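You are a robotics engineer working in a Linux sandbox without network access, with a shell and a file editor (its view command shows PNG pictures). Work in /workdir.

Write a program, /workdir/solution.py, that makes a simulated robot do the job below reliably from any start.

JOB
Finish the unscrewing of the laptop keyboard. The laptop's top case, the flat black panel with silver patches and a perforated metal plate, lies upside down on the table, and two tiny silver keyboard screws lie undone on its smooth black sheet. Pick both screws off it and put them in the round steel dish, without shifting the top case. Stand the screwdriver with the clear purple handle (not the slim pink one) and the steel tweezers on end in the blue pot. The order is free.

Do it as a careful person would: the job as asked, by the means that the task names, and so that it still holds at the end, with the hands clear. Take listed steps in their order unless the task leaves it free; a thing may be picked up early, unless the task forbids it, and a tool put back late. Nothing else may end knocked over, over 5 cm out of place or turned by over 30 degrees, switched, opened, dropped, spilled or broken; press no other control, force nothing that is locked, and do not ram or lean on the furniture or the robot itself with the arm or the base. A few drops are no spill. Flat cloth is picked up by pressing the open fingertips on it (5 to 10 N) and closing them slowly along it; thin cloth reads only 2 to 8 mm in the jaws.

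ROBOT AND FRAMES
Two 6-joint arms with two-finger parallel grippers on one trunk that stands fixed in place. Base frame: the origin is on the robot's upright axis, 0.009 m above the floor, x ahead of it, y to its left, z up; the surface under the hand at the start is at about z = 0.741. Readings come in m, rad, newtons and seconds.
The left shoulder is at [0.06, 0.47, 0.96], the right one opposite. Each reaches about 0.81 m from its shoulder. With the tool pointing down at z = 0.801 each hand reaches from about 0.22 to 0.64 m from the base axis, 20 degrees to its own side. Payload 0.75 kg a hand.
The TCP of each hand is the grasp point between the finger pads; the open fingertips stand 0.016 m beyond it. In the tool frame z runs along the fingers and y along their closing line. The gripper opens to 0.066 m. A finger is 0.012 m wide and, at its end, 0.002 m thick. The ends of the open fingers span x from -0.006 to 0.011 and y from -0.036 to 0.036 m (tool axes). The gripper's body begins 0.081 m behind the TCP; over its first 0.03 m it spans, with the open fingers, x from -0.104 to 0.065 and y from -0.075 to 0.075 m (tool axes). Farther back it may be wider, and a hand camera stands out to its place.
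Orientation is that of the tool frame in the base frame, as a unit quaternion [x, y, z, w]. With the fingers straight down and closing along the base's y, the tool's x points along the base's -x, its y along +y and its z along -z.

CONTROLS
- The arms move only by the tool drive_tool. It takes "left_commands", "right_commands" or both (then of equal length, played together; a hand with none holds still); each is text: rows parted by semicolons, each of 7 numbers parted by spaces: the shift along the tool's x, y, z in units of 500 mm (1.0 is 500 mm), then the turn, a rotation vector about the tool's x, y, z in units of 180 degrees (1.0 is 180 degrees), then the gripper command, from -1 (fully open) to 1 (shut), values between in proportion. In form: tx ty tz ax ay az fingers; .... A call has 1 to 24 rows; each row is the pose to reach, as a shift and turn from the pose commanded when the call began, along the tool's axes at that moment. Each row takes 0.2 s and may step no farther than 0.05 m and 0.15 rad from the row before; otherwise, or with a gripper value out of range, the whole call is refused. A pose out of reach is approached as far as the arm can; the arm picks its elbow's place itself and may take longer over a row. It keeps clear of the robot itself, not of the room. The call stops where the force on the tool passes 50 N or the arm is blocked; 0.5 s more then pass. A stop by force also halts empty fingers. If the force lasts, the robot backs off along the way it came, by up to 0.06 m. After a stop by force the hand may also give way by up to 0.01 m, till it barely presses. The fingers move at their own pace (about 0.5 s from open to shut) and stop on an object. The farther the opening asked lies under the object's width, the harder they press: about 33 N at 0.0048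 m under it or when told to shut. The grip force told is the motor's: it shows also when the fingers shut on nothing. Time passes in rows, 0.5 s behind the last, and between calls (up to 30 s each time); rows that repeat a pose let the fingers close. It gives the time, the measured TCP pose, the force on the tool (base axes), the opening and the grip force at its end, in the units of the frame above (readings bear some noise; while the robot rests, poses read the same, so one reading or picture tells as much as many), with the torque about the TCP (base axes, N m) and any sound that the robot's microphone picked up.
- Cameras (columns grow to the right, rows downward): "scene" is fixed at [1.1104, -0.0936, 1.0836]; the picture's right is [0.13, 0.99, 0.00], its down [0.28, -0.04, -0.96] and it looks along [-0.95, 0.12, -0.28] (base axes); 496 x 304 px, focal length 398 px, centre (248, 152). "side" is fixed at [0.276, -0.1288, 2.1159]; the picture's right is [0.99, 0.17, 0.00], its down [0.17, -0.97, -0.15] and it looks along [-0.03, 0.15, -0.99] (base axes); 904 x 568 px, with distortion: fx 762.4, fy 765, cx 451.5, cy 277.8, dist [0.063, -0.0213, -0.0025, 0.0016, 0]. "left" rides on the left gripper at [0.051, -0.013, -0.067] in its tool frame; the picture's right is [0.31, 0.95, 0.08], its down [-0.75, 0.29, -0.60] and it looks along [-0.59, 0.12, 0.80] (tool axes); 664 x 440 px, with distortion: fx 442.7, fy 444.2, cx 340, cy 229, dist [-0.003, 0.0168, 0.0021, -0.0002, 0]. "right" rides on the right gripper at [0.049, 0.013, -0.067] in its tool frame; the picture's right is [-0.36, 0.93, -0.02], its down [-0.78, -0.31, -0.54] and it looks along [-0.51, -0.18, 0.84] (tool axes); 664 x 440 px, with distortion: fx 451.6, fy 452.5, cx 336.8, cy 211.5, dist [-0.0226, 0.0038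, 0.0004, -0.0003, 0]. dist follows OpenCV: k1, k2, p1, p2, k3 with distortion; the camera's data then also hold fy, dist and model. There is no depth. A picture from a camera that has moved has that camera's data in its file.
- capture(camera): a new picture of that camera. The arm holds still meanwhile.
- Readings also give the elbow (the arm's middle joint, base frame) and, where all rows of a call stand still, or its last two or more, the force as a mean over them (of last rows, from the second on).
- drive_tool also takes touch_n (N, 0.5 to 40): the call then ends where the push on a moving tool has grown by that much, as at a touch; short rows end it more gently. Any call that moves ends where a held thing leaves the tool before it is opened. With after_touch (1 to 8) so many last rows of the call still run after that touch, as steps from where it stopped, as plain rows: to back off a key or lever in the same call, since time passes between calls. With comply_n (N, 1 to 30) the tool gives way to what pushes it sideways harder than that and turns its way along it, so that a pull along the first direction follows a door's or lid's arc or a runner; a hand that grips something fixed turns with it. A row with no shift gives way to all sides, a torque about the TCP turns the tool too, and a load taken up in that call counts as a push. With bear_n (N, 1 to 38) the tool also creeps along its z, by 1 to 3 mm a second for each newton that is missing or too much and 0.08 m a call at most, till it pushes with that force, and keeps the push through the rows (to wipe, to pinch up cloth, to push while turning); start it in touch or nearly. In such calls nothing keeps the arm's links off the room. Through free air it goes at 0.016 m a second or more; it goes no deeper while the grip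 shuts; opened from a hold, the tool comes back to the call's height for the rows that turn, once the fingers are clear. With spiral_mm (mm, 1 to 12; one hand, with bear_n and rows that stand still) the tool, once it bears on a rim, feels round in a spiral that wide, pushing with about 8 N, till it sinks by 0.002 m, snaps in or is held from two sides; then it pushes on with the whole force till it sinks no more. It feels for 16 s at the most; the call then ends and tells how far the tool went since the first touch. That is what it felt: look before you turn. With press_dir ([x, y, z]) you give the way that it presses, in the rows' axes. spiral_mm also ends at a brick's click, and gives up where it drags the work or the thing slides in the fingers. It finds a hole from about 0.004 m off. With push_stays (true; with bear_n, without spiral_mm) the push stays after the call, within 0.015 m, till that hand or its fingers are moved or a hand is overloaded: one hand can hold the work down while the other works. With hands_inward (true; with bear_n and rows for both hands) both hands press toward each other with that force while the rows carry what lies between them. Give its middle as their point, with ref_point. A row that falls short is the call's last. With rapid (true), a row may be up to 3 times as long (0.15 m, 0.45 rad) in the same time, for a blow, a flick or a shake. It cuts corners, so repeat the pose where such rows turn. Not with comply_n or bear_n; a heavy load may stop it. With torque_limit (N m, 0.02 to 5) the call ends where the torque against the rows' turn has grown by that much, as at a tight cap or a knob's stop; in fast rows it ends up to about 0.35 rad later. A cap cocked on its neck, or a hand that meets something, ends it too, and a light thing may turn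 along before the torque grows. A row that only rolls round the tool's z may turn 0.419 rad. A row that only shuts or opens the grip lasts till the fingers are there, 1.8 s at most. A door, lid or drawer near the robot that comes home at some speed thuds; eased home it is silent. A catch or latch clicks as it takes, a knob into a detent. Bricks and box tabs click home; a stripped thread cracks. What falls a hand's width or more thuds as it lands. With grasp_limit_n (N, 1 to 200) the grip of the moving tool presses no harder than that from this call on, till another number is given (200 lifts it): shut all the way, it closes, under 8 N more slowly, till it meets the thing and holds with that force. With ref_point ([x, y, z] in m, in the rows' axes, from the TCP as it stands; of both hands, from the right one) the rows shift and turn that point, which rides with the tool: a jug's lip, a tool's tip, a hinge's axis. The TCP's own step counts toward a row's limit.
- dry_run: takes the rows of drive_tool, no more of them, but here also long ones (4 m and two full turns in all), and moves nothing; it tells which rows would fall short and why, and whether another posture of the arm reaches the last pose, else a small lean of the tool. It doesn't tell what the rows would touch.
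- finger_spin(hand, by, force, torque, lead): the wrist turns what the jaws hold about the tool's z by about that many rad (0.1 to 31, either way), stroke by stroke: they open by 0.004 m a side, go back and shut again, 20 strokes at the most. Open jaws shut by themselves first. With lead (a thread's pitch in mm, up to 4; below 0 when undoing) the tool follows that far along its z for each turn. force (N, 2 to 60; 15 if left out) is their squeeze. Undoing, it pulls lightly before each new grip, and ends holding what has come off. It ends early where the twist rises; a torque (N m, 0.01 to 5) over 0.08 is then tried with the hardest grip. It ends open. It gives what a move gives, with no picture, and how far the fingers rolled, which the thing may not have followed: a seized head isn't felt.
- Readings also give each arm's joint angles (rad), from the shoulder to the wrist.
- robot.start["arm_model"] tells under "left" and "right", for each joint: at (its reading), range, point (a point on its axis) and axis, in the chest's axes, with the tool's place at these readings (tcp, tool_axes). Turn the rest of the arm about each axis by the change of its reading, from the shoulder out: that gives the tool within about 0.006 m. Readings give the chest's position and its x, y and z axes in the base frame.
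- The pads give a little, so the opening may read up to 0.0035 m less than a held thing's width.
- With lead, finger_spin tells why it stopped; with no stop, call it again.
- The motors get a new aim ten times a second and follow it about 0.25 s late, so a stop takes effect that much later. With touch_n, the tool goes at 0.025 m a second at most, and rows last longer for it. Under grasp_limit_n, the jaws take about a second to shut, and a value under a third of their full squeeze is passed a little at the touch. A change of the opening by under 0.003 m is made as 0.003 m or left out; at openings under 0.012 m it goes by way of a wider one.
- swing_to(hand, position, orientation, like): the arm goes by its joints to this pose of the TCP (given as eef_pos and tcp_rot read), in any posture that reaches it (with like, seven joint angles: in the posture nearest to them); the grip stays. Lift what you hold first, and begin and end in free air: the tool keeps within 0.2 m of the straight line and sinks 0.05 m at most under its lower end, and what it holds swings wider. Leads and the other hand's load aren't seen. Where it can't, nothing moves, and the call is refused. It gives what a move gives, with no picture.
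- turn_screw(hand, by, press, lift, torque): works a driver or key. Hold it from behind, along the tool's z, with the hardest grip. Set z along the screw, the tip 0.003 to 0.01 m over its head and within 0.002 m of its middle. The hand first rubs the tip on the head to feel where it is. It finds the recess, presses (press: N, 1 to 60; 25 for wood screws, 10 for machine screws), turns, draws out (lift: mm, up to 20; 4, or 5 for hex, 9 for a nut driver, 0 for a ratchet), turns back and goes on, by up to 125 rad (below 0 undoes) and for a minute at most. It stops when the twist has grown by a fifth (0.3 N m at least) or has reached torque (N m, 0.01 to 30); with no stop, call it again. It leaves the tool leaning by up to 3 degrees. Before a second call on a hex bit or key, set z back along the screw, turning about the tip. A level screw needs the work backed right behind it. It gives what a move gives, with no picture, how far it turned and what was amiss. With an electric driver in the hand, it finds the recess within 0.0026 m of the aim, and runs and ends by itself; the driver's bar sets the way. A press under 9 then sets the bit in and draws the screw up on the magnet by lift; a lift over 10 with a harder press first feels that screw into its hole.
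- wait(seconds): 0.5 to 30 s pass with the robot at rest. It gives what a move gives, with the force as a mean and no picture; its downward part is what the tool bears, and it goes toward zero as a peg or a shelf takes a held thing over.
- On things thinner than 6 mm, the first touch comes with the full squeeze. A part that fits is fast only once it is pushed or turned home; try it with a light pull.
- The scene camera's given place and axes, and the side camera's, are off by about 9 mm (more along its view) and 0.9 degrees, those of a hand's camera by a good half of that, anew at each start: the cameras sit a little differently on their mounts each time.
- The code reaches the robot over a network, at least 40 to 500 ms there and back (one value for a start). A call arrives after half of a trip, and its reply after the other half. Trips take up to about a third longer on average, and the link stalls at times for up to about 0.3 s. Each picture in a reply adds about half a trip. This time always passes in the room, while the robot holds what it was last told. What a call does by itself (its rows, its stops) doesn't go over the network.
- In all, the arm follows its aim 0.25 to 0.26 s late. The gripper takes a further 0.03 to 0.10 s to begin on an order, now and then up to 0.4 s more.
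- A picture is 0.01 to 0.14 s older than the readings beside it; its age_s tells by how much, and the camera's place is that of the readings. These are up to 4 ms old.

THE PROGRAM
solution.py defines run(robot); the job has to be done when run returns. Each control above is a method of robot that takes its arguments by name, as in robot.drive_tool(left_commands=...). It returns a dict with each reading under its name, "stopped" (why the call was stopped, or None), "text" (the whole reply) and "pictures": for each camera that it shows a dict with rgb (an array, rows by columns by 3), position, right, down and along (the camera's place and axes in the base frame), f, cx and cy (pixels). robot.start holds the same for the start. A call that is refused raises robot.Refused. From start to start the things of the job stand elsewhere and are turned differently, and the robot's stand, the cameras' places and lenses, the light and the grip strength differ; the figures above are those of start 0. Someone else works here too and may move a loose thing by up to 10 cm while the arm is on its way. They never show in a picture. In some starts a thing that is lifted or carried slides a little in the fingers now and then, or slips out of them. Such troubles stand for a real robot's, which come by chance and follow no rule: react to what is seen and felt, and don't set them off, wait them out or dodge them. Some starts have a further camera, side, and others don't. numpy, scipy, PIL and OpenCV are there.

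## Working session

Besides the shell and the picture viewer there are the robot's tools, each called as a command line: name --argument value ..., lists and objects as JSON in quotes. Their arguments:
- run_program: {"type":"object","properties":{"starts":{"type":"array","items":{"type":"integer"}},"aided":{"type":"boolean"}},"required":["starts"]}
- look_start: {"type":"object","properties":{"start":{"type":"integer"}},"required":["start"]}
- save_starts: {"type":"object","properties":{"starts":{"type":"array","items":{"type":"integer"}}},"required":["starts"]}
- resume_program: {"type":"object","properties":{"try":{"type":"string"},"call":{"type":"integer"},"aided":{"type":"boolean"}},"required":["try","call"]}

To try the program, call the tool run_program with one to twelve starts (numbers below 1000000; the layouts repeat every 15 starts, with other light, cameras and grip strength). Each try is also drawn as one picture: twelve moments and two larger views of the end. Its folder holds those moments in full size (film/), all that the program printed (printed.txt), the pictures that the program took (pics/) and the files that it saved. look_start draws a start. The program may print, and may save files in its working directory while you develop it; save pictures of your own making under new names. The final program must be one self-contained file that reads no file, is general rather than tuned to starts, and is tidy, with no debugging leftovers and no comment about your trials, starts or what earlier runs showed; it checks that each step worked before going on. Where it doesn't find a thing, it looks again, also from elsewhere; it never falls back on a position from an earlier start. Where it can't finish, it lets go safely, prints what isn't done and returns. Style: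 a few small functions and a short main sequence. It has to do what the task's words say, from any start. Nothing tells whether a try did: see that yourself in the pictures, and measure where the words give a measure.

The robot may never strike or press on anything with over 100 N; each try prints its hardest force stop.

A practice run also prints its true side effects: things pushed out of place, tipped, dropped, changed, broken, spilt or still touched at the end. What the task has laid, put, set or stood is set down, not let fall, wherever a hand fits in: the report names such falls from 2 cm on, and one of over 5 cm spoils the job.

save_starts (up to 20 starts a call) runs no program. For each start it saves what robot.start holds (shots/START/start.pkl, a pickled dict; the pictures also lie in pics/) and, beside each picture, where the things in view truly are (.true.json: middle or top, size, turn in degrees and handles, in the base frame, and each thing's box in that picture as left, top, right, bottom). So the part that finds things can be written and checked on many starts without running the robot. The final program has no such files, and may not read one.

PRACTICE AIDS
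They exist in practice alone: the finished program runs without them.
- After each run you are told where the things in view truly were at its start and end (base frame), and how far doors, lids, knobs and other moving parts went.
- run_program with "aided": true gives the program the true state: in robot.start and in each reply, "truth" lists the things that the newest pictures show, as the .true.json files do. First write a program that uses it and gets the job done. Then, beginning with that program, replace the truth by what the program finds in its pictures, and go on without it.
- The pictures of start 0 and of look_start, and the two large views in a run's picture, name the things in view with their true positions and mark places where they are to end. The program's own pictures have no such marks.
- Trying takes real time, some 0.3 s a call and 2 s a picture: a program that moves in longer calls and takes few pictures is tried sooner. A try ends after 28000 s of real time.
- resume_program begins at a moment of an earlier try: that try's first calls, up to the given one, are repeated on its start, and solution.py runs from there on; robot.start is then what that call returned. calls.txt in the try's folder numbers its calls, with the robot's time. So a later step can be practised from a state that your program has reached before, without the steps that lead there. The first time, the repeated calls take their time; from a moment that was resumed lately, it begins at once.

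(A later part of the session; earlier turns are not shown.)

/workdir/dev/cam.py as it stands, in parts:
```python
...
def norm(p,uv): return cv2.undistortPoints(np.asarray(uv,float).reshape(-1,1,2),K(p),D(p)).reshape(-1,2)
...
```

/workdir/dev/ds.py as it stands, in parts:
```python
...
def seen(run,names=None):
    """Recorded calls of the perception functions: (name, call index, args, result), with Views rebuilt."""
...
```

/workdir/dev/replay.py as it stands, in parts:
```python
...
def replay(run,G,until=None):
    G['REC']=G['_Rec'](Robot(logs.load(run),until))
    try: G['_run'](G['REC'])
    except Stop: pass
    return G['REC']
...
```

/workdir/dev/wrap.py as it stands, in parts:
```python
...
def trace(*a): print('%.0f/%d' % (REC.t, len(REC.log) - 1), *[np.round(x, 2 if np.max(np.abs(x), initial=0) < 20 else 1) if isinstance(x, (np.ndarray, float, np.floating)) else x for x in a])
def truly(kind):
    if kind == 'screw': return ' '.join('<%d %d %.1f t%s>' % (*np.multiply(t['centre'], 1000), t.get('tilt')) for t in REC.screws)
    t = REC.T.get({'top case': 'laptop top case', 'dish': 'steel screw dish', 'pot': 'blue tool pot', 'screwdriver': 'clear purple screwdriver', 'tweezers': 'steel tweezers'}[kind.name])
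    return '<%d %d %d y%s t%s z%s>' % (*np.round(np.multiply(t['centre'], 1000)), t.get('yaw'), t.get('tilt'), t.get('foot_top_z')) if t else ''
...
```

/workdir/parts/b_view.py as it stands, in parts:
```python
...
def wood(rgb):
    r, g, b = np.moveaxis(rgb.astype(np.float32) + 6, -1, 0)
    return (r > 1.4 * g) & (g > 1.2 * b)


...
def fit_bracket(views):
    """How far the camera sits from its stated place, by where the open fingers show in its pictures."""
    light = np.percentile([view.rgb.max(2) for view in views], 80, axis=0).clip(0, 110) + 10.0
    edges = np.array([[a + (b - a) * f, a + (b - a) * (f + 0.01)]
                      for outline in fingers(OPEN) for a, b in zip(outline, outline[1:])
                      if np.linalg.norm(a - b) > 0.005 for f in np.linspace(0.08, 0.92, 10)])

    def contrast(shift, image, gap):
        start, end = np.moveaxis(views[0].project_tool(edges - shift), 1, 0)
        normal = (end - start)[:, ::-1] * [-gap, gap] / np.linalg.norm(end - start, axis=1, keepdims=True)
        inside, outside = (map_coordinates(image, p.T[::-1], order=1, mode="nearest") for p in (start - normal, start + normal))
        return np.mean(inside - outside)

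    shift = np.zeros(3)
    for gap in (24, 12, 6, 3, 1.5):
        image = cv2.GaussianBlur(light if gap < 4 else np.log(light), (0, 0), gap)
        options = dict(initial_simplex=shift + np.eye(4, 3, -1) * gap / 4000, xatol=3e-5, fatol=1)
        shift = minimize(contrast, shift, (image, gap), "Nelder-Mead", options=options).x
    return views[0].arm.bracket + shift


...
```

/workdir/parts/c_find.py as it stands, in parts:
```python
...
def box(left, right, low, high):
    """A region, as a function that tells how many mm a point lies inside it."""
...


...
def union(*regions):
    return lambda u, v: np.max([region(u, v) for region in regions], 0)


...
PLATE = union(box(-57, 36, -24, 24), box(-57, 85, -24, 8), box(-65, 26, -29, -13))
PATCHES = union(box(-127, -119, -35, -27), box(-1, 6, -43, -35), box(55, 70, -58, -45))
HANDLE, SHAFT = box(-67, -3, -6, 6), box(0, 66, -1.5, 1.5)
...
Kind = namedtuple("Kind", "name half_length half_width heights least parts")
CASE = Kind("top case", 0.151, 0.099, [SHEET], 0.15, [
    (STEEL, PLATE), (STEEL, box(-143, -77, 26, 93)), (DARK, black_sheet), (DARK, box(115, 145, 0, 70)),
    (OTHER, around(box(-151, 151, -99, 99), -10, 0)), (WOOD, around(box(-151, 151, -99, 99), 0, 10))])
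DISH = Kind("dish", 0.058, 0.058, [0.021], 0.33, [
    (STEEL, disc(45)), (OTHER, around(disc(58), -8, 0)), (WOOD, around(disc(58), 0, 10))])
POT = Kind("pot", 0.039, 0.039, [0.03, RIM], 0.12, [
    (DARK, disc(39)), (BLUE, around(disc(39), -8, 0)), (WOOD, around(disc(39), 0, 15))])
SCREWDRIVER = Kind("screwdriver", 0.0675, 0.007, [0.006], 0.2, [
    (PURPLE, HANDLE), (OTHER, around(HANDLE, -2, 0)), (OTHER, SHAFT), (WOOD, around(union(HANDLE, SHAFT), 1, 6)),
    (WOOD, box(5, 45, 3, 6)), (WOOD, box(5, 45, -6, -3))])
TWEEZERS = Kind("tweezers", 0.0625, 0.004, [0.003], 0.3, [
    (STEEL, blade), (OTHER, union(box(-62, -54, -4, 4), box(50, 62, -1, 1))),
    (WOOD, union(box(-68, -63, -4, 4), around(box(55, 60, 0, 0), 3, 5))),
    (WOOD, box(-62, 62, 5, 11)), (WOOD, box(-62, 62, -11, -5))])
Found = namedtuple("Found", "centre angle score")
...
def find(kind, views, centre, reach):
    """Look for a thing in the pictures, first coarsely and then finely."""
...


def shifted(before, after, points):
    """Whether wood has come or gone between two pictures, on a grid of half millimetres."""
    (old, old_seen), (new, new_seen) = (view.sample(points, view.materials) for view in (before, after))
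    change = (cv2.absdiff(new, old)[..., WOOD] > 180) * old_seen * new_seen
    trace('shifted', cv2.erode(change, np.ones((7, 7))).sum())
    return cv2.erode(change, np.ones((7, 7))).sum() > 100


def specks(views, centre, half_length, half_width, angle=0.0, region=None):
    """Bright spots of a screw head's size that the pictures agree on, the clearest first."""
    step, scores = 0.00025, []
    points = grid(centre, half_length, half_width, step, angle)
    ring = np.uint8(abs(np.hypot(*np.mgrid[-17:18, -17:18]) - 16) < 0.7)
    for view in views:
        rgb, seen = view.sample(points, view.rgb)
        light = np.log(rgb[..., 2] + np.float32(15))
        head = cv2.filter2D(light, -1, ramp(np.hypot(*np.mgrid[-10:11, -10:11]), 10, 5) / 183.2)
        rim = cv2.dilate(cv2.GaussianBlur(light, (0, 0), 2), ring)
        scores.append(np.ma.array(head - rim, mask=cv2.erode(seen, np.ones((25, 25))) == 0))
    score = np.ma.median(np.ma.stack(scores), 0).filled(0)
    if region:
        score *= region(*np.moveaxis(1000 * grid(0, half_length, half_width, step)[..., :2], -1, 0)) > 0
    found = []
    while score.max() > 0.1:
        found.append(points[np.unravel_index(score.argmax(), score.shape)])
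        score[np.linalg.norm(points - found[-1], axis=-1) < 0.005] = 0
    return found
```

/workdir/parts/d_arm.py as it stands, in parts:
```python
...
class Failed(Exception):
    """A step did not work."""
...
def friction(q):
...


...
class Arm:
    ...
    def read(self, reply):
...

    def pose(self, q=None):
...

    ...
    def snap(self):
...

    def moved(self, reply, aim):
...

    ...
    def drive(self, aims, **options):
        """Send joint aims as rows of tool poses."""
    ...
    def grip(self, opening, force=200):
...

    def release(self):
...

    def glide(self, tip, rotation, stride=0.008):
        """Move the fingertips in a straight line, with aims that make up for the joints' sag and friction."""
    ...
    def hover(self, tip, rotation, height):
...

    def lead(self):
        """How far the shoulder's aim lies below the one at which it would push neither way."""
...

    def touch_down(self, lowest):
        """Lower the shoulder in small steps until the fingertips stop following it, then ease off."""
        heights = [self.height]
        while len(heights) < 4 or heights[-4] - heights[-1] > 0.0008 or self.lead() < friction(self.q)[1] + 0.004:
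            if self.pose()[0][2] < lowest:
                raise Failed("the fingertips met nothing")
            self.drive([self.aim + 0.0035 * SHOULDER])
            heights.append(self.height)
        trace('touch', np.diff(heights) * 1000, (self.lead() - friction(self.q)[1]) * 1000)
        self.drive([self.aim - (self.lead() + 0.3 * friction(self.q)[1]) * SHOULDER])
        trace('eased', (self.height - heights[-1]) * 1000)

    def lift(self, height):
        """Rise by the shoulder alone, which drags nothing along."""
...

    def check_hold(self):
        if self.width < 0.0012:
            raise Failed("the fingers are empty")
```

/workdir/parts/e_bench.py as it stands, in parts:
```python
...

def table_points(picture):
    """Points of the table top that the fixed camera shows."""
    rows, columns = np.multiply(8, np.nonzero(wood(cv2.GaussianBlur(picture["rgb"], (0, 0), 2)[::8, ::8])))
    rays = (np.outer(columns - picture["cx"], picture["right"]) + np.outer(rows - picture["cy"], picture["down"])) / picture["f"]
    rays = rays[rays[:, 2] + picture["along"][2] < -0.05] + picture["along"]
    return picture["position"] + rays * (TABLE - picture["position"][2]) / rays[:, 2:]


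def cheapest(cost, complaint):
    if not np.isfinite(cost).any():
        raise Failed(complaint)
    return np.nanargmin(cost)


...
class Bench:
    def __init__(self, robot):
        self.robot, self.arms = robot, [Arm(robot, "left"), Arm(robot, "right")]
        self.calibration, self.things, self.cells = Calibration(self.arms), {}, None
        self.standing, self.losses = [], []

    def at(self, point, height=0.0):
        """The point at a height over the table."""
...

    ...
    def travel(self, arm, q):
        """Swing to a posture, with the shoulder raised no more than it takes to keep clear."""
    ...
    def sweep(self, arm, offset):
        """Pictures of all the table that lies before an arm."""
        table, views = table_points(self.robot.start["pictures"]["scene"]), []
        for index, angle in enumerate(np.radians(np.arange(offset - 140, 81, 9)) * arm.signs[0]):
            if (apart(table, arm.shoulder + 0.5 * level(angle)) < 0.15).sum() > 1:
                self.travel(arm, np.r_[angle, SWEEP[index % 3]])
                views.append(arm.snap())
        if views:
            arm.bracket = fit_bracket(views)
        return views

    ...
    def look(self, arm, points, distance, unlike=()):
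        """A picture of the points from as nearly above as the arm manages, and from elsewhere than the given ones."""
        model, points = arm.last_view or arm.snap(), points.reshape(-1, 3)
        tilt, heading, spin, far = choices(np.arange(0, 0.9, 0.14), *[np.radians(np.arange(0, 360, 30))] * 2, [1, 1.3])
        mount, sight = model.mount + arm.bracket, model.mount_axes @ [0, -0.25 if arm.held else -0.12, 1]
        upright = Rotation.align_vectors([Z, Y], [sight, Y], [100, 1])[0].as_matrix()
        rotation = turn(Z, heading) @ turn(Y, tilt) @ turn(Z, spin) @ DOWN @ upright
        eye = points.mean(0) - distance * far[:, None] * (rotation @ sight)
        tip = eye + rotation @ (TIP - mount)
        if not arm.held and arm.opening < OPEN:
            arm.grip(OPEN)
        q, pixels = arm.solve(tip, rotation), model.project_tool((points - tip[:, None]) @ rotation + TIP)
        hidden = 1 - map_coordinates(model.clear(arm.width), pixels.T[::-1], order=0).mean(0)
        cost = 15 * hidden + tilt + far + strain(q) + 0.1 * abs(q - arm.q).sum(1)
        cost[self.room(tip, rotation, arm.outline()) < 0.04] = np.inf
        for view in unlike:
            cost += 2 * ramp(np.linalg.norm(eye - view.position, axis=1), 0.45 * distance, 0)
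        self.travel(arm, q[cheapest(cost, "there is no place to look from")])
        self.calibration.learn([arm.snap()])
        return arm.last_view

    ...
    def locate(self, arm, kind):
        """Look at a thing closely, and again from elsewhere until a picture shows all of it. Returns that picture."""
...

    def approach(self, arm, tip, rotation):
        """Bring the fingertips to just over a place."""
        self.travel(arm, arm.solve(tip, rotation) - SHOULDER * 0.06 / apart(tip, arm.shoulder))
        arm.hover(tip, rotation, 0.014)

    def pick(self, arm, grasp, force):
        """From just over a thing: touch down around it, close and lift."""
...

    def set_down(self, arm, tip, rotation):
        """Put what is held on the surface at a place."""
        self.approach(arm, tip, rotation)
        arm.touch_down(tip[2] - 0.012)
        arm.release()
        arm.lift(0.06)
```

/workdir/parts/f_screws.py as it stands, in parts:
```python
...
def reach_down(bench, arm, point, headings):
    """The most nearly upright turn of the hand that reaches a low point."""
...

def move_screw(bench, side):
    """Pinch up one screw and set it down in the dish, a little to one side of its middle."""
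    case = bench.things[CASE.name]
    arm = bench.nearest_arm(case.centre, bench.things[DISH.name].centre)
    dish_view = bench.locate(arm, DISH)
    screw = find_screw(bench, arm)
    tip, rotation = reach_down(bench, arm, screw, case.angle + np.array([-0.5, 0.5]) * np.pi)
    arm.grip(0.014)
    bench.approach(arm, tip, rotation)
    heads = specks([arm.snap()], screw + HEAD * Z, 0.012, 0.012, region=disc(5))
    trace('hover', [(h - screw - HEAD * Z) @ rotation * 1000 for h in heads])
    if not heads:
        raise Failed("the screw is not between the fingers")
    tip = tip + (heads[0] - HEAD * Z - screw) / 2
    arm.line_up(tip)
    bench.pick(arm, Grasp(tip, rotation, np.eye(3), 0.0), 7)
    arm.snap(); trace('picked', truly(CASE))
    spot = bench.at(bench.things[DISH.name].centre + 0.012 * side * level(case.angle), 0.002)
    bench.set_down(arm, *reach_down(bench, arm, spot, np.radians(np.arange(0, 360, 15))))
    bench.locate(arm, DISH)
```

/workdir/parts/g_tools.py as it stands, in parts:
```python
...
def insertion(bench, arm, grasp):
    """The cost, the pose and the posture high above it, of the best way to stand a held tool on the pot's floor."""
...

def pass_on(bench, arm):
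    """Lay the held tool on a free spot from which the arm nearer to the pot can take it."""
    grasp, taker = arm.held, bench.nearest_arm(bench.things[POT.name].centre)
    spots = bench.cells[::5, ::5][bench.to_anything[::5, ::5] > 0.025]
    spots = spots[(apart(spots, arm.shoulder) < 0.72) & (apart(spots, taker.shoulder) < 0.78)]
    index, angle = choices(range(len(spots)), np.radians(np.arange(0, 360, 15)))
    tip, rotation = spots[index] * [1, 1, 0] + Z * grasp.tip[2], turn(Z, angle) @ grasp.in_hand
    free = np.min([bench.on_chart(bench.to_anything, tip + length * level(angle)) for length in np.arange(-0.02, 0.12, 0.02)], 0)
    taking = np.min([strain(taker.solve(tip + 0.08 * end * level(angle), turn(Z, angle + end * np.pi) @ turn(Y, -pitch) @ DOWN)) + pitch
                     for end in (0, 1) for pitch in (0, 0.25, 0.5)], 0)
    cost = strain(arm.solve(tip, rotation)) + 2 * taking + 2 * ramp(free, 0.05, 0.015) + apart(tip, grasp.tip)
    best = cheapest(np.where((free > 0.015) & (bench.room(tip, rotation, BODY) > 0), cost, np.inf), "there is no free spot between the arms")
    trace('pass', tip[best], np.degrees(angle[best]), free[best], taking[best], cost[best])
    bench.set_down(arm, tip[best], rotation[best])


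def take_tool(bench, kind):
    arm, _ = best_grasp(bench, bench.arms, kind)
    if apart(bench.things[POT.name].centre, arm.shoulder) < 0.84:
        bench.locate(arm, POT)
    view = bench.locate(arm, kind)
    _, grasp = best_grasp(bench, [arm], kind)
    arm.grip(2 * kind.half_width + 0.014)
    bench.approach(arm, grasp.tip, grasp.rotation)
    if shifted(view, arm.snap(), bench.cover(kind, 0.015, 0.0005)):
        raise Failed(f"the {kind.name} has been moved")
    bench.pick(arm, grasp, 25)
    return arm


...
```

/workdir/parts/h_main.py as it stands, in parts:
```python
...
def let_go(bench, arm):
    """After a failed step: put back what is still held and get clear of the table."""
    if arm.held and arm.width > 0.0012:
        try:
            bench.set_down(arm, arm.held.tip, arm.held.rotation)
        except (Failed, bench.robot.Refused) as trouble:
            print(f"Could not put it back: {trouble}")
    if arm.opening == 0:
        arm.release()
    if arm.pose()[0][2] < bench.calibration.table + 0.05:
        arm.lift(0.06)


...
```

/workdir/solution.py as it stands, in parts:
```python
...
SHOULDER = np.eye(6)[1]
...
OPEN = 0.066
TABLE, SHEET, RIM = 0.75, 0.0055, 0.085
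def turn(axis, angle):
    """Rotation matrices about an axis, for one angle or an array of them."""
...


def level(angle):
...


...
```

View /workdir/v/m.png

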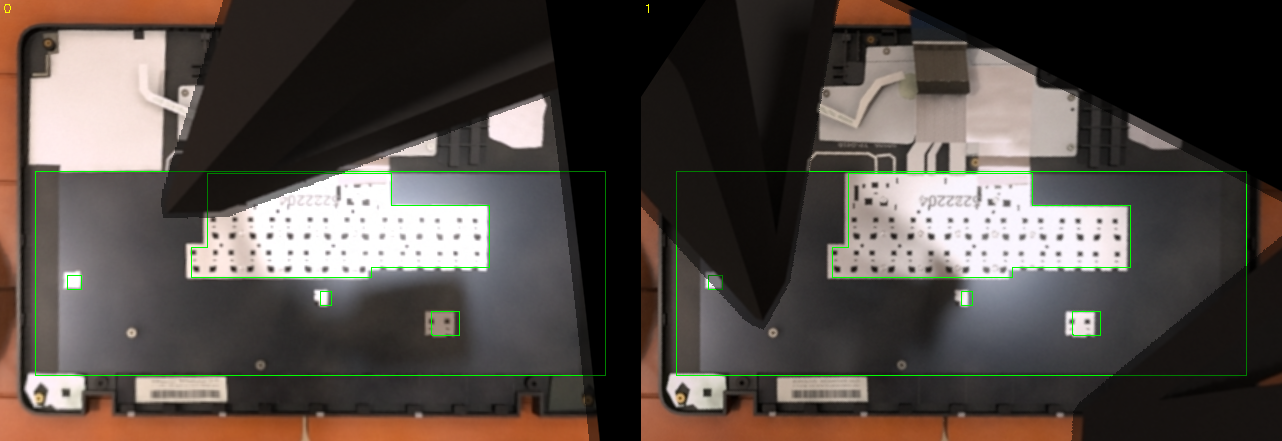

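```bash
cd /workdir && python - <<'EOF'
import re
def sub(f,a,b):
    s=open(f).read();assert s.count(a)==1,(f,a,s.count(a));open(f,'w').write(s.replace(a,b))
f='parts/c_find.py';s=open(f).read()
s=s[:s.index('def shifted')]+s[s.index('def specks'):];open(f,'w').write(s)
sub(f,'light = np.log(rgb[..., 2] + np.float32(15))','light = cv2.morphologyEx(np.log(rgb + np.float32(15)), cv2.MORPH_CLOSE, np.ones((7, 7)))')
sub(f,'np.ma.array(head - rim, mask=cv2.erode(seen, np.ones((25, 25))) == 0)','np.ma.array((head - rim).max(-1), mask=cv2.erode(seen, np.ones((9, 9))) == 0)')
sub(f,'score.max() > 0.1:','score.max() > 0.18:')
sub(f,'union(box(-127, -119, -35, -27), box(-1, 6, -43, -35), box(55, 70, -58, -45))','union(box(-130, -116, -38, -24), box(-4, 9, -46, -32), box(52, 73, -61, -42))')
sub(f,'[SHEET], 0.15, [','[SHEET], 0.1, [')
f='parts/d_arm.py'
sub(f,'''    def touch_down(self, lowest):
        """Lower the shoulder in small steps until the fingertips stop following it, then ease off."""''','''    def touch_down(self, lowest, ease=True):
        """Lower the shoulder in small steps until the fingertips stop following it, then ease off."""''')
sub(f,'''        self.drive([self.aim - (self.lead() + 0.3 * friction(self.q)[1]) * SHOULDER])
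        trace('eased', (self.height - heights[-1]) * 1000)
''','''        if ease:
            self.drive([self.aim - (self.lead() + 0.3 * friction(self.q)[1]) * SHOULDER])
            trace('eased', (self.height - heights[-1]) * 1000)
            if self.height > heights[-1] + 0.0005:
                self.touch_down(lowest, False)
''')
f='parts/e_bench.py'
sub(f,'''        for index, angle in enumerate(np.radians(np.arange(offset''','''        arm.grip(OPEN)
        for index, angle in enumerate(np.radians(np.arange(offset''')
sub(f,'''        if views:
            arm.bracket = fit_bracket(views)''','''        if views and not arm.bracket.any():
            arm.bracket = fit_bracket(views)''')
sub('parts/b_view.py','return views[0].arm.bracket + shift','return shift')
sub(f,'''    def approach(self''','''    def disturbed(self, kind):
        """Whether the fixed camera shows bare wood that the pot or the dish has hidden so far."""
        picture = self.robot.capture(camera="scene")["pictures"]["scene"]
        bare, hidden = bare_wood(picture), self.hidden
        self.hidden = hidden & ~bare
        middle = self.at(self.things[kind.name].centre, kind.heights[-1] / 2) - picture["position"]
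        rays = scene_rays(picture)
        near = np.linalg.norm(np.cross(rays, middle), axis=-1) < kind.half_width * np.linalg.norm(rays, axis=-1)
        trace('disturbed', kind.name, (near & hidden & bare).sum(), (near & hidden).sum(), near.sum(), truly(kind))
        return (near & hidden & bare).sum() > 0.12 * (near & hidden).sum()

    def approach(self''')
s=open(f).read()
s=s[:s.index('def table_points')]+'''def scene_rays(picture):
    rows, columns = np.indices(picture["rgb"].shape[:2])[..., None]
    return ((columns - picture["cx"]) * picture["right"] + (rows - picture["cy"]) * picture["down"]) / picture["f"] + picture["along"]


def bare_wood(picture):
    return wood(cv2.GaussianBlur(picture["rgb"], (0, 0), 1))


def table_points(picture):
    """Points of the table top that the fixed camera shows."""
    rays = scene_rays(picture)[::8, ::8][bare_wood(picture)[::8, ::8]]
    rays = rays[rays[:, 2] < -0.05]
    return picture["position"] + rays * (TABLE - picture["position"][2]) / rays[:, 2:]


'''+s[s.index('def cheapest'):];open(f,'w').write(s)
sub(f,'self.standing, self.losses = [], []','self.standing, self.losses = [], []\n        self.hidden = ~bare_wood(robot.start["pictures"]["scene"])')
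f='parts/f_screws.py'
sub(f,'arm.grip(0.014)','arm.grip(0.016)')
sub(f,'    dish_view = bench.locate','    bench.locate')
s=open(f).read()
s=s[:s.index("    arm.snap(); trace('picked'")]+'''    arm.snap(); trace('picked', truly(CASE))
    while not lay_in_dish(bench, arm, 0.012 * side * level(case.angle)):
        bench.locate(arm, DISH)
    bench.locate(arm, DISH); trace('END', truly('screw'))
'''
s=s.replace('def move_screw','''def lay_in_dish(bench, arm, offset):
    """Set the held screw down in the dish, unless that is seen to have been moved."""
    spot = bench.at(bench.things[DISH.name].centre + offset, 0.002)
    tip, rotation = reach_down(bench, arm, spot, np.radians(np.arange(0, 360, 15)))
    bench.approach(arm, tip, rotation, 0.035)
    arm.check_hold()
    if bench.disturbed(DISH):
        return False
    arm.set_down(tip, rotation)
    return True


def move_screw''');open(f,'w').write(s)
f='parts/e_bench.py'
s=open(f).read();s=s[:s.index('\n    def set_down')];open(f,'w').write(s)
sub(f,'def approach(self, arm, tip, rotation):','def approach(self, arm, tip, rotation, height):')
sub(f,'arm.hover(tip, rotation, 0.014)','arm.hover(tip, rotation, height)')
sub('parts/d_arm.py','''    def check_hold''','''    def set_down(self, tip, rotation):
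        """From just over a place: put what is held on the surface there."""
        self.hover(tip, rotation, 0.014)
        self.touch_down(tip[2] - 0.012)
        self.check_hold()
        self.release()
        self.lift(0.06)

    def check_hold''')
sub('parts/f_screws.py','''    bench.approach(arm, tip, rotation)
''','''    bench.approach(arm, tip, rotation, 0.016)
''')
sub('parts/h_main.py','''            bench.set_down(arm, arm.held.tip, arm.held.rotation)''','''            bench.approach(arm, arm.held.tip, arm.held.rotation, 0.035)
            arm.set_down(arm.held.tip, arm.held.rotation)''')
f='parts/g_tools.py'
sub(f,'def pass_on(bench, arm):','def pass_on(bench, arm, kind):')
sub(f,'''    bench.set_down(arm, tip[best], rotation[best])
''','''    bench.approach(arm, tip[best], rotation[best], 0.035)
    arm.set_down(tip[best], rotation[best])
    bench.things[kind.name] = Found(tip[best] + (grasp.hanging - kind.half_length) * level(angle[best]), angle[best], 0.0)
''')
s=open(f).read()
s=s[:s.index("    bench.approach(arm, grasp.tip, grasp.rotation)")]+'''    bench.approach(arm, grasp.tip, grasp.rotation, 0.018)
    before = bench.things[kind.name]
    now = find(kind, [view, arm.snap()], before.centre, 0.02)
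    trace('again', now.score / before.score, (now.centre - before.centre) @ turn(Z, before.angle) * 1000, np.degrees(now.angle - before.angle), truly(kind))
    if now.score < 0.45 * before.score or (abs((now.centre - before.centre) @ turn(Z, before.angle)) > [0.012, 0.004, 1]).any():
        raise Failed(f"the {kind.name} has been moved")
    bench.pick(arm, grasp, 25)
    return arm


def lower_into_pot(bench, arm):
    """Stand the held tool on the pot's floor and let go, unless the pot is seen to have been moved."""
    cost, tip, rotation, high = insertion(bench, arm, arm.held)
    if cost == np.inf:
        raise Failed("the pot is out of reach")
    bench.travel(arm, high)
    for rise in (0.1, 0.06, 0):
        arm.glide(tip + rise * Z, rotation, 0.006)
        arm.check_hold()
        trace('down', rise, rotation[2], (arm.pose()[0] - tip - rise * Z) * 1000, arm.width * 1000)
        if bench.disturbed(POT):
            arm.glide(*arm.pose(high))
            return False
    trace('before release', truly(TWEEZERS), truly(SCREWDRIVER))
    arm.release()
    arm.glide(tip + 0.07 * Z - 0.02 * rotation[:, 2], rotation)
    return True


def stand_tool(bench, kind):
    """Stand a tool on end in the pot, passing it to the other arm if need be."""
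    arm = take_tool(bench, kind)
    if insertion(bench, arm, arm.held)[0] == np.inf:
        pass_on(bench, arm, kind)
        arm = take_tool(bench, kind)
    while not lower_into_pot(bench, arm):
        bench.locate(arm, POT)
    bench.locate(arm, POT); trace('END', truly(kind), truly(POT))
''';open(f,'w').write(s)
EOF
cat parts/*.py dev/wrap.py > solution.py; python -c "import ast;ast.parse(open('solution.py').read())"
```

```text
(no output)
```

run_program --starts '[60,61,62,63,64,65,66,67]' --aided true

```text
start 60: the program ran to its end; ended at 509 s after 306 calls; force stops 0; side effects: none; picture: runs/013_start60/film.png
truly, at the start (base frame, m): steel screw dish middle [0.303, 0.1, 0.752], turned -54.0 degrees; clear purple screwdriver middle [0.244, 0.242, 0.746], turned -50.0 degrees; blue tool pot middle [0.48, 0.105, 0.784], turned -110.0 degrees; steel tweezers middle [0.521, -0.175, 0.742], turned -3.0 degrees; touchpad ribbon fold middle [0.389, -0.127, 0.751], turned to -0.0 degrees (shut 0.0, open 80.0); touchpad ribbon end middle [0.4, -0.108, 0.756], turned to -0.0 degrees (shut 0.0, open 80.0); keyboard ribbon end middle [0.43, -0.177, 0.762], turned to -0.0 degrees (shut 0.0, open 80.0); keyboard ribbon fold middle [0.415, -0.181, 0.757], turned to -1.6 degrees (shut 0.0, open 80.0); touchpad ribbon root middle [0.402, -0.152, 0.749], turned to -0.5 degrees (shut 0.0, open 80.0); keyboard ribbon root middle [0.405, -0.184, 0.752], turned to -1.8 degrees (shut 0.0, open 80.0); old laptop keyboard middle [0.336, -0.203, 0.744], turned -84.0 degrees; laptop top case middle [0.343, -0.201, 0.745], turned -84.0 degrees; silver foil tape middle [0.371, -0.22, 0.747], turned to -0.0 degrees (shut 0.0, open 150.0);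 tweezer leaf middle [0.516, -0.175, 0.746], turned to -0.0 degrees (shut 0.0, open 3.0); right laptop speaker middle [0.579, 0.163, 0.748], turned -91.0 degrees; left laptop speaker middle [0.588, 0.283, 0.748], turned -91.0 degrees
truly, at the end (base frame, m): keyboard screw middle [0.293, 0.111, 0.746], turned 144.0 degrees; steel screw dish middle [0.292, 0.1, 0.752], turned -55.0 degrees; keyboard screw middle [0.295, 0.082, 0.746], turned -168.0 degrees; clear purple screwdriver middle [0.482, 0.097, 0.799], turned 132.0 degrees; blue tool pot middle [0.48, 0.105, 0.784], turned -110.0 degrees; steel tweezers middle [0.49, 0.108, 0.796], turned -116.0 degrees
truly, parts that move: touchpad ribbon fold turns from 0 (shut) to 80 (open) degrees: -0 at the start, -0.5 to -0 on the way, -0.5 at the end; touchpad ribbon end turns from 0 (shut) to 80 (open) degrees: -0 at the start, -0.1 to -0 on the way, -0.1 at the end; keyboard ribbon end turns from 0 (shut) to 80 (open) degrees: -0 at the start, -0.3 to -0 on the way, -0.3 at the end; keyboard ribbon fold turns from 0 (shut) to 80 (open) degrees: -1.6 at the start, -2.4 to -1.6 on the way, -2.4 at the end; touchpad ribbon root turns from 0 (shut) to 80 (open) degrees: -0.5 at the start, -1.1 to -0.5 on the way, -1.1 at the end; keyboard ribbon root turns from 0 (shut) to 80 (open) degrees: -1.8 at the start, -2.6 to -1.8 on the way, -2.6 at the end; silver foil tape turns from 0 (shut) to 150 (open) degrees: -0 at the start, -0 to -0 on the way, -0 at the end; tweezer leaf turns from 0 (shut) to 3 (open) degrees: -0 at the start, -0 to 1.8 on the way, -0 at the end

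start 61: the program ran to its end; ended at 1211 s after 901 calls; force stops 0; side effects: none; picture: runs/013_start61/film.png
truly, at the start (base frame, m): steel screw dish middle [0.272, 0.087, 0.759], turned 16.0 degrees; clear purple screwdriver middle [0.416, 0.321, 0.752], turned -19.0 degrees; blue tool pot middle [0.465, 0.079, 0.79], turned 78.0 degrees; steel tweezers middle [0.617, -0.159, 0.748], turned 14.0 degrees; old laptop keyboard middle [0.342, -0.19, 0.75], turned -90.0 degrees; touchpad ribbon fold middle [0.403, -0.121, 0.758], turned to -0.0 degrees (shut 0.0, open 80.0); touchpad ribbon end middle [0.416, -0.103, 0.762], turned to -0.0 degrees (shut 0.0, open 80.0); keyboard ribbon fold middle [0.423, -0.178, 0.763], turned to -1.6 degrees (shut 0.0, open 80.0); keyboard ribbon end middle [0.438, -0.175, 0.769], turned to -0.0 degrees (shut 0.0, open 80.0); laptop top case middle [0.349, -0.189, 0.751], turned -90.0 degrees; keyboard ribbon root middle [0.412, -0.18, 0.759], turned to -1.8 degrees (shut 0.0, open 80.0); touchpad ribbon root middle [0.413, -0.147, 0.755], turned to -0.5 degrees (shut 0.0, open 80.0); silver foil tape middle [0.374, -0.211, 0.753], turned to -0.0 degrees (shut 0.0, open 150.0); right laptop speaker middle [0.57, 0.239, 0.754], turned -121.0 degrees; hard drive middle [0.612, 0.184, 0.754], turned -121.0 degrees; tweezer leaf middle [0.612, -0.16, 0.752], turned to -0.0 degrees (shut 0.0, open 3.0)
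truly, at the end (base frame, m): steel screw dish middle [0.272, 0.078, 0.759], turned 17.0 degrees; keyboard screw middle [0.274, 0.067, 0.753], turned 69.0 degrees; clear purple screwdriver middle [0.466, 0.068, 0.805], turned 140.0 degrees; blue tool pot middle [0.465, 0.079, 0.79], turned 78.0 degrees; steel tweezers middle [0.474, 0.076, 0.801], turned -141.0 degrees
truly, parts that move: touchpad ribbon fold turns from 0 (shut) to 80 (open) degrees: -0 at the start, -0.4 to -0 on the way, -0.4 at the end; touchpad ribbon end turns from 0 (shut) to 80 (open) degrees: -0 at the start, -0.1 to -0 on the way, -0.1 at the end; keyboard ribbon fold turns from 0 (shut) to 80 (open) degrees: -1.6 at the start, -2.3 to -1.6 on the way, -2.3 at the end; keyboard ribbon end turns from 0 (shut) to 80 (open) degrees: -0 at the start, -0.2 to -0 on the way, -0.2 at the end; keyboard ribbon root turns from 0 (shut) to 80 (open) degrees: -1.8 at the start, -2.4 to -1.8 on the way, -2.4 at the end; touchpad ribbon root turns from 0 (shut) to 80 (open) degrees: -0.5 at the start, -1 to -0.5 on the way, -1 at the end; silver foil tape turns from 0 (shut) to 150 (open) degrees: -0 at the start, -0 to -0 on the way, -0 at the end; tweezer leaf turns from 0 (shut) to 3 (open) degrees: -0 at the start, -0 to 0.1 on the way, -0 at the end

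start 62: the program ran to its end; ended at 422 s after 324 calls; force stops 0; side effects: none; picture: runs/013_start62/film.png
truly, at the start (base frame, m): steel screw dish middle [0.364, 0.03, 0.755], turned -113.0 degrees; clear purple screwdriver middle [0.387, 0.295, 0.749], turned 56.0 degrees; blue tool pot middle [0.428, 0.16, 0.786], turned 129.0 degrees; steel tweezers middle [0.523, -0.023, 0.744], turned -5.0 degrees; touchpad ribbon end middle [0.408, -0.135, 0.759], turned to -0.0 degrees (shut 0.0, open 80.0); touchpad ribbon fold middle [0.394, -0.152, 0.754], turned to -0.0 degrees (shut 0.0, open 80.0); touchpad ribbon root middle [0.402, -0.179, 0.752], turned to -0.5 degrees (shut 0.0, open 80.0); keyboard ribbon end middle [0.426, -0.209, 0.765], turned to -0.0 degrees (shut 0.0, open 80.0); keyboard ribbon fold middle [0.411, -0.211, 0.76], turned to -1.6 degrees (shut 0.0, open 80.0); keyboard ribbon root middle [0.4, -0.212, 0.755], turned to -1.8 degrees (shut 0.0, open 80.0); old laptop keyboard middle [0.329, -0.218, 0.747], turned -93.0 degrees; laptop top case middle [0.336, -0.218, 0.748], turned -93.0 degrees; silver foil tape middle [0.361, -0.241, 0.75], turned to -0.0 degrees (shut 0.0, open 150.0); tweezer leaf middle [0.518, -0.022, 0.749], turned to -0.0 degrees (shut 0.0, open 3.0); hard drive middle [0.619, 0.126, 0.75], turned -143.0 degrees; yellow-capped precision screwdriver middle [0.698, -0.132, 0.749], turned -7.0 degrees
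truly, at the end (base frame, m): keyboard screw middle [0.363, 0.041, 0.749], turned -155.0 degrees; steel screw dish middle [0.359, 0.027, 0.755], turned -112.0 degrees; clear purple screwdriver middle [0.429, 0.15, 0.801], turned 126.0 degrees; blue tool pot middle [0.429, 0.16, 0.786], turned 129.0 degrees; steel tweezers middle [0.444, 0.185, 0.808], turned -122.0 degrees; tweezer leaf middle [0.444, 0.181, 0.815], turned to -0.0 degrees (shut 0.0, open 3.0)
truly, parts that move: touchpad ribbon end turns from 0 (shut) to 80 (open) degrees: -0 at the start, -0.1 to -0 on the way, -0.1 at the end; touchpad ribbon fold turns from 0 (shut) to 80 (open) degrees: -0 at the start, -0.4 to -0 on the way, -0.4 at the end; touchpad ribbon root turns from 0 (shut) to 80 (open) degrees: -0.5 at the start, -1 to -0.5 on the way, -1 at the end; keyboard ribbon end turns from 0 (shut) to 80 (open) degrees: -0 at the start, -0.2 to -0 on the way, -0.2 at the end; keyboard ribbon fold turns from 0 (shut) to 80 (open) degrees: -1.6 at the start, -2.3 to -1.6 on the way, -2.3 at the end; keyboard ribbon root turns from 0 (shut) to 80 (open) degrees: -1.8 at the start, -2.5 to -1.8 on the way, -2.5 at the end; silver foil tape turns from 0 (shut) to 150 (open) degrees: -0 at the start, -0 to -0 on the way, -0 at the end; tweezer leaf turns from 0 (shut) to 3 (open) degrees: -0 at the start, -0 to 0.1 on the way, -0 at the end

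start 63: the program ran to its end; ended at 400 s after 290 calls; force stops 0; side effects: none; picture: runs/013_start63/film.png
truly, at the start (base frame, m): steel screw dish middle [0.26, -0.882, 0.771], turned -68.0 degrees; clear purple screwdriver middle [0.393, -0.708, 0.765], turned 106.0 degrees; blue tool pot middle [0.426, -0.911, 0.802], turned 160.0 degrees; steel tweezers middle [0.196, -1.054, 0.76], turned -41.0 degrees; keyboard ribbon end middle [0.031, -0.896, 0.781], turned to -0.0 degrees (shut 0.0, open 80.0); touchpad ribbon end middle [0.101, -0.867, 0.775], turned to -0.0 degrees (shut 0.0, open 80.0); keyboard ribbon fold middle [0.027, -0.882, 0.776], turned to -1.6 degrees (shut 0.0, open 80.0); touchpad ribbon fold middle [0.082, -0.856, 0.77], turned to -0.0 degrees (shut 0.0, open 80.0); touchpad ribbon root middle [0.057, -0.868, 0.768], turned to -0.5 degrees (shut 0.0, open 80.0); laptop top case middle [0.009, -0.809, 0.764], turned -174.0 degrees; silver foil tape middle [-0.011, -0.837, 0.766], turned to -0.0 degrees (shut 0.0, open 150.0); old laptop keyboard middle [0.007, -0.803, 0.763], turned -174.0 degrees; tweezer leaf middle [0.192, -1.051, 0.765], turned to -0.0 degrees (shut 0.0, open 3.0)
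truly, at the end (base frame, m): steel screw dish middle [0.251, -0.883, 0.771], turned -67.0 degrees; clear purple screwdriver middle [0.427, -0.919, 0.817], turned 127.0 degrees; blue tool pot middle [0.426, -0.911, 0.802], turned 160.0 degrees; steel tweezers middle [0.432, -0.914, 0.813], turned 126.0 degrees
truly, parts that move: keyboard ribbon end turns from 0 (shut) to 80 (open) degrees: -0 at the start, -0.3 to -0 on the way, -0.3 at the end; touchpad ribbon end turns from 0 (shut) to 80 (open) degrees: -0 at the start, -0.1 to -0 on the way, -0.1 at the end; keyboard ribbon fold turns from 0 (shut) to 80 (open) degrees: -1.6 at the start, -2.8 to -1.6 on the way, -2.8 at the end; touchpad ribbon fold turns from 0 (shut) to 80 (open) degrees: -0 at the start, -0.5 to -0 on the way, -0.5 at the end; touchpad ribbon root turns from 0 (shut) to 80 (open) degrees: -0.5 at the start, -1.1 to -0.5 on the way, -1.1 at the end; silver foil tape turns from 0 (shut) to 150 (open) degrees: -0 at the start, -0 to -0 on the way, -0 at the end; tweezer leaf turns from 0 (shut) to 3 (open) degrees: -0 at the start, -0 to 0.6 on the way, -0 at the end; keyboard ribbon root turns from 0 (shut) to 80 (open) degrees: -1.8 at the start, -3.2 to -1.8 on the way, -3.2 at the end

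start 64: the program ran to its end; ended at 456 s after 338 calls; force stops 0; side effects: none; picture: runs/013_start64/film.png
truly, at the start (base frame, m): steel screw dish middle [0.266, 0.066, 0.766], turned 175.0 degrees; clear purple screwdriver middle [0.374, 0.363, 0.76], turned 61.0 degrees; blue tool pot middle [0.48, 0.212, 0.797], turned -105.0 degrees; steel tweezers middle [0.523, -0.124, 0.755], turned 26.0 degrees; keyboard ribbon end middle [0.412, -0.151, 0.776], turned to -0.0 degrees (shut 0.0, open 80.0); keyboard ribbon fold middle [0.397, -0.154, 0.771], turned to -1.6 degrees (shut 0.0, open 80.0); touchpad ribbon fold middle [0.376, -0.097, 0.765], turned to -0.0 degrees (shut 0.0, open 80.0); touchpad ribbon end middle [0.389, -0.079, 0.77], turned to -0.0 degrees (shut 0.0, open 80.0); keyboard ribbon root middle [0.387, -0.156, 0.766], turned to -1.8 degrees (shut 0.0, open 80.0); touchpad ribbon root middle [0.387, -0.123, 0.763], turned to -0.5 degrees (shut 0.0, open 80.0); laptop top case middle [0.324, -0.166, 0.759], turned -89.0 degrees; silver foil tape middle [0.349, -0.188, 0.761], turned to -0.0 degrees (shut 0.0, open 150.0); old laptop keyboard middle [0.316, -0.167, 0.758], turned -89.0 degrees; tweezer leaf middle [0.518, -0.126, 0.76], turned to -0.0 degrees (shut 0.0, open 3.0); yellow-capped precision screwdriver middle [0.662, -0.053, 0.76], turned -7.0 degrees; screwdriver bit middle [0.687, -0.078, 0.757], turned 23.0 degrees
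truly, at the end (base frame, m): steel screw dish middle [0.27, 0.066, 0.766], turned 175.0 degrees; clear purple screwdriver middle [0.477, 0.196, 0.812], turned 161.0 degrees; blue tool pot middle [0.471, 0.202, 0.797], turned -103.0 degrees; steel tweezers middle [0.457, 0.197, 0.809], turned 65.0 degrees; tweezer leaf middle [0.458, 0.197, 0.816], turned to -0.0 degrees (shut 0.0, open 3.0)
truly, parts that move: keyboard ribbon end turns from 0 (shut) to 80 (open) degrees: -0 at the start, -0.3 to -0 on the way, -0.3 at the end; keyboard ribbon fold turns from 0 (shut) to 80 (open) degrees: -1.6 at the start, -2.5 to -1.6 on the way, -2.5 at the end; touchpad ribbon fold turns from 0 (shut) to 80 (open) degrees: -0 at the start, -0.6 to -0 on the way, -0.6 at the end; touchpad ribbon end turns from 0 (shut) to 80 (open) degrees: -0 at the start, -0.1 to -0 on the way, -0.1 at the end; keyboard ribbon root turns from 0 (shut) to 80 (open) degrees: -1.8 at the start, -2.7 to -1.8 on the way, -2.7 at the end; touchpad ribbon root turns from 0 (shut) to 80 (open) degrees: -0.5 at the start, -1.1 to -0.5 on the way, -1.1 at the end; silver foil tape turns from 0 (shut) to 150 (open) degrees: -0 at the start, -0 to -0 on the way, -0 at the end; tweezer leaf turns from 0 (shut) to 3 (open) degrees: -0 at the start, -0 to 1.3 on the way, -0 at the end

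start 65: the program ran to its end; ended at 413 s after 336 calls; force stops 0; side effects: none; picture: runs/013_start65/film.png
truly, at the start (base frame, m): steel screw dish middle [0.269, 0.144, 0.756], turned 170.0 degrees; clear purple screwdriver middle [0.287, 0.361, 0.75], turned 59.0 degrees; blue tool pot middle [0.466, 0.137, 0.787], turned 172.0 degrees; steel tweezers middle [0.536, 0.001, 0.745], turned 25.0 degrees; touchpad ribbon end middle [0.409, -0.024, 0.76], turned to -0.0 degrees (shut 0.0, open 80.0); touchpad ribbon fold middle [0.397, -0.043, 0.755], turned to -0.0 degrees (shut 0.0, open 80.0); keyboard ribbon end middle [0.437, -0.095, 0.766], turned to -0.0 degrees (shut 0.0, open 80.0); keyboard ribbon fold middle [0.422, -0.098, 0.761], turned to -1.6 degrees (shut 0.0, open 80.0); touchpad ribbon root middle [0.41, -0.069, 0.753], turned to -0.5 degrees (shut 0.0, open 80.0); keyboard ribbon root middle [0.412, -0.101, 0.756], turned to -1.8 degrees (shut 0.0, open 80.0); laptop top case middle [0.35, -0.116, 0.749], turned -85.0 degrees; old laptop keyboard middle [0.343, -0.117, 0.748], turned -85.0 degrees; silver foil tape middle [0.377, -0.136, 0.751], turned to -0.0 degrees (shut 0.0, open 150.0); tweezer leaf middle [0.531, -0.001, 0.75], turned to -0.0 degrees (shut 0.0, open 3.0); right laptop speaker middle [0.554, 0.283, 0.751], turned -97.0 degrees; left laptop speaker middle [0.575, 0.401, 0.751], turned -97.0 degrees
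truly, at the end (base frame, m): steel screw dish middle [0.269, 0.133, 0.756], turned 170.0 degrees; clear purple screwdriver middle [0.471, 0.13, 0.802], turned 148.0 degrees; blue tool pot middle [0.466, 0.137, 0.787], turned 172.0 degrees; steel tweezers middle [0.473, 0.14, 0.798], turned -127.0 degrees
truly, parts that move: touchpad ribbon end turns from 0 (shut) to 80 (open) degrees: -0 at the start, -0 to -0 on the way, -0 at the end; touchpad ribbon fold turns from 0 (shut) to 80 (open) degrees: -0 at the start, -0.3 to -0 on the way, -0.3 at the end; keyboard ribbon end turns from 0 (shut) to 80 (open) degrees: -0 at the start, -0.2 to -0 on the way, -0.2 at the end; keyboard ribbon fold turns from 0 (shut) to 80 (open) degrees: -1.6 at the start, -2 to -1.6 on the way, -2 at the end; touchpad ribbon root turns from 0 (shut) to 80 (open) degrees: -0.5 at the start, -0.8 to -0.5 on the way, -0.8 at the end; keyboard ribbon root turns from 0 (shut) to 80 (open) degrees: -1.8 at the start, -2.2 to -1.8 on the way, -2.2 at the end; silver foil tape turns from 0 (shut) to 150 (open) degrees: -0 at the start, -0 to -0 on the way, -0 at the end; tweezer leaf turns from 0 (shut) to 3 (open) degrees: -0 at the start, -0 to 0.1 on the way, -0 at the end

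start 66: the program ran to its end; ended at 344 s after 279 calls; force stops 0; side effects: none; picture: runs/013_start66/film.png
truly, at the start (base frame, m): steel screw dish middle [0.469, -0.595, 0.769], turned -99.0 degrees; clear purple screwdriver middle [0.726, -0.58, 0.763], turned -21.0 degrees; blue tool pot middle [0.511, -0.768, 0.801], turned 94.0 degrees; steel tweezers middle [0.356, -0.941, 0.759], turned -108.0 degrees
truly, at the end (base frame, m): steel screw dish middle [0.468, -0.599, 0.769], turned -98.0 degrees; clear purple screwdriver middle [0.513, -0.768, 0.82], turned 147.0 degrees; blue tool pot middle [0.511, -0.768, 0.801], turned 94.0 degrees; steel tweezers middle [0.514, -0.773, 0.812], turned 147.0 degrees
truly, parts that move: touchpad ribbon fold turns from 0 (shut) to 80 (open) degrees: -0 at the start, -0.5 to -0 on the way, -0.5 at the end; touchpad ribbon root turns from 0 (shut) to 80 (open) degrees: -0.5 at the start, -1.1 to -0.5 on the way, -1.1 at the end; keyboard ribbon root turns from 0 (shut) to 80 (open) degrees: -1.8 at the start, -2.5 to -1.8 on the way, -2.5 at the end; silver foil tape turns from 0 (shut) to 150 (open) degrees: -0 at the start, -0 to -0 on the way, -0 at the end; keyboard ribbon fold turns from 0 (shut) to 80 (open) degrees: -1.6 at the start, -2.4 to -1.6 on the way, -2.4 at the end; keyboard ribbon end turns from 0 (shut) to 80 (open) degrees: -0 at the start, -0.3 to -0 on the way, -0.3 at the end; tweezer leaf turns from 0 (shut) to 3 (open) degrees: -0 at the start, -0 to 0.6 on the way, -0 at the end; touchpad ribbon end turns from 0 (shut) to 80 (open) degrees: -0 at the start, -0.1 to -0 on the way, -0.1 at the end

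start 67: the program ran to its end; ended at 373 s after 314 calls; force stops 0; side effects: none; picture: runs/013_start67/film.png
truly, at the start (base frame, m): steel screw dish middle [0.266, 0.159, 0.753], turned -142.0 degrees; clear purple screwdriver middle [0.321, 0.322, 0.747], turned -30.0 degrees; blue tool pot middle [0.453, 0.175, 0.784], turned -37.0 degrees; steel tweezers middle [0.548, 0.019, 0.742], turned 77.0 degrees; keyboard ribbon end middle [0.43, -0.109, 0.763], turned to -0.0 degrees (shut 0.0, open 80.0); keyboard ribbon fold middle [0.416, -0.112, 0.758], turned to -1.6 degrees (shut 0.0, open 80.0); touchpad ribbon fold middle [0.392, -0.056, 0.752], turned to -0.0 degrees (shut 0.0, open 80.0); touchpad ribbon end middle [0.404, -0.038, 0.756], turned to -0.0 degrees (shut 0.0, open 80.0); keyboard ribbon root middle [0.405, -0.115, 0.753], turned to -1.8 degrees (shut 0.0, open 80.0); touchpad ribbon root middle [0.404, -0.082, 0.75], turned to -0.5 degrees (shut 0.0, open 80.0); laptop top case middle [0.343, -0.128, 0.746], turned -87.0 degrees; old laptop keyboard middle [0.336, -0.129, 0.745], turned -87.0 degrees; silver foil tape middle [0.369, -0.148, 0.748], turned to -0.0 degrees (shut 0.0, open 150.0); tweezer leaf middle [0.547, 0.014, 0.747], turned to -0.0 degrees (shut 0.0, open 3.0); right laptop speaker middle [0.535, 0.326, 0.748], turned -127.0 degrees; hard drive middle [0.572, 0.267, 0.748], turned -127.0 degrees
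truly, at the end (base frame, m): steel screw dish middle [0.266, 0.147, 0.753], turned -142.0 degrees; clear purple screwdriver middle [0.455, 0.179, 0.799], turned -113.0 degrees; blue tool pot middle [0.452, 0.172, 0.784], turned -36.0 degrees; steel tweezers middle [0.453, 0.166, 0.795], turned 70.0 degrees
truly, parts that move: keyboard ribbon end turns from 0 (shut) to 80 (open) degrees: -0 at the start, -0.2 to -0 on the way, -0.2 at the end; keyboard ribbon fold turns from 0 (shut) to 80 (open) degrees: -1.6 at the start, -2.1 to -1.6 on the way, -2.1 at the end; touchpad ribbon fold turns from 0 (shut) to 80 (open) degrees: -0 at the start, -0.3 to -0 on the way, -0.3 at the end; touchpad ribbon end turns from 0 (shut) to 80 (open) degrees: -0 at the start, -0 to -0 on the way, -0 at the end; keyboard ribbon root turns from 0 (shut) to 80 (open) degrees: -1.8 at the start, -2.3 to -1.8 on the way, -2.3 at the end; touchpad ribbon root turns from 0 (shut) to 80 (open) degrees: -0.5 at the start, -0.9 to -0.5 on the way, -0.9 at the end; silver foil tape turns from 0 (shut) to 150 (open) degrees: -0 at the start, -0 to -0 on the way, -0 at the end; tweezer leaf turns from 0 (shut) to 3 (open) degrees: -0 at the start, -0 to 0.9 on the way, -0 at the end
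```

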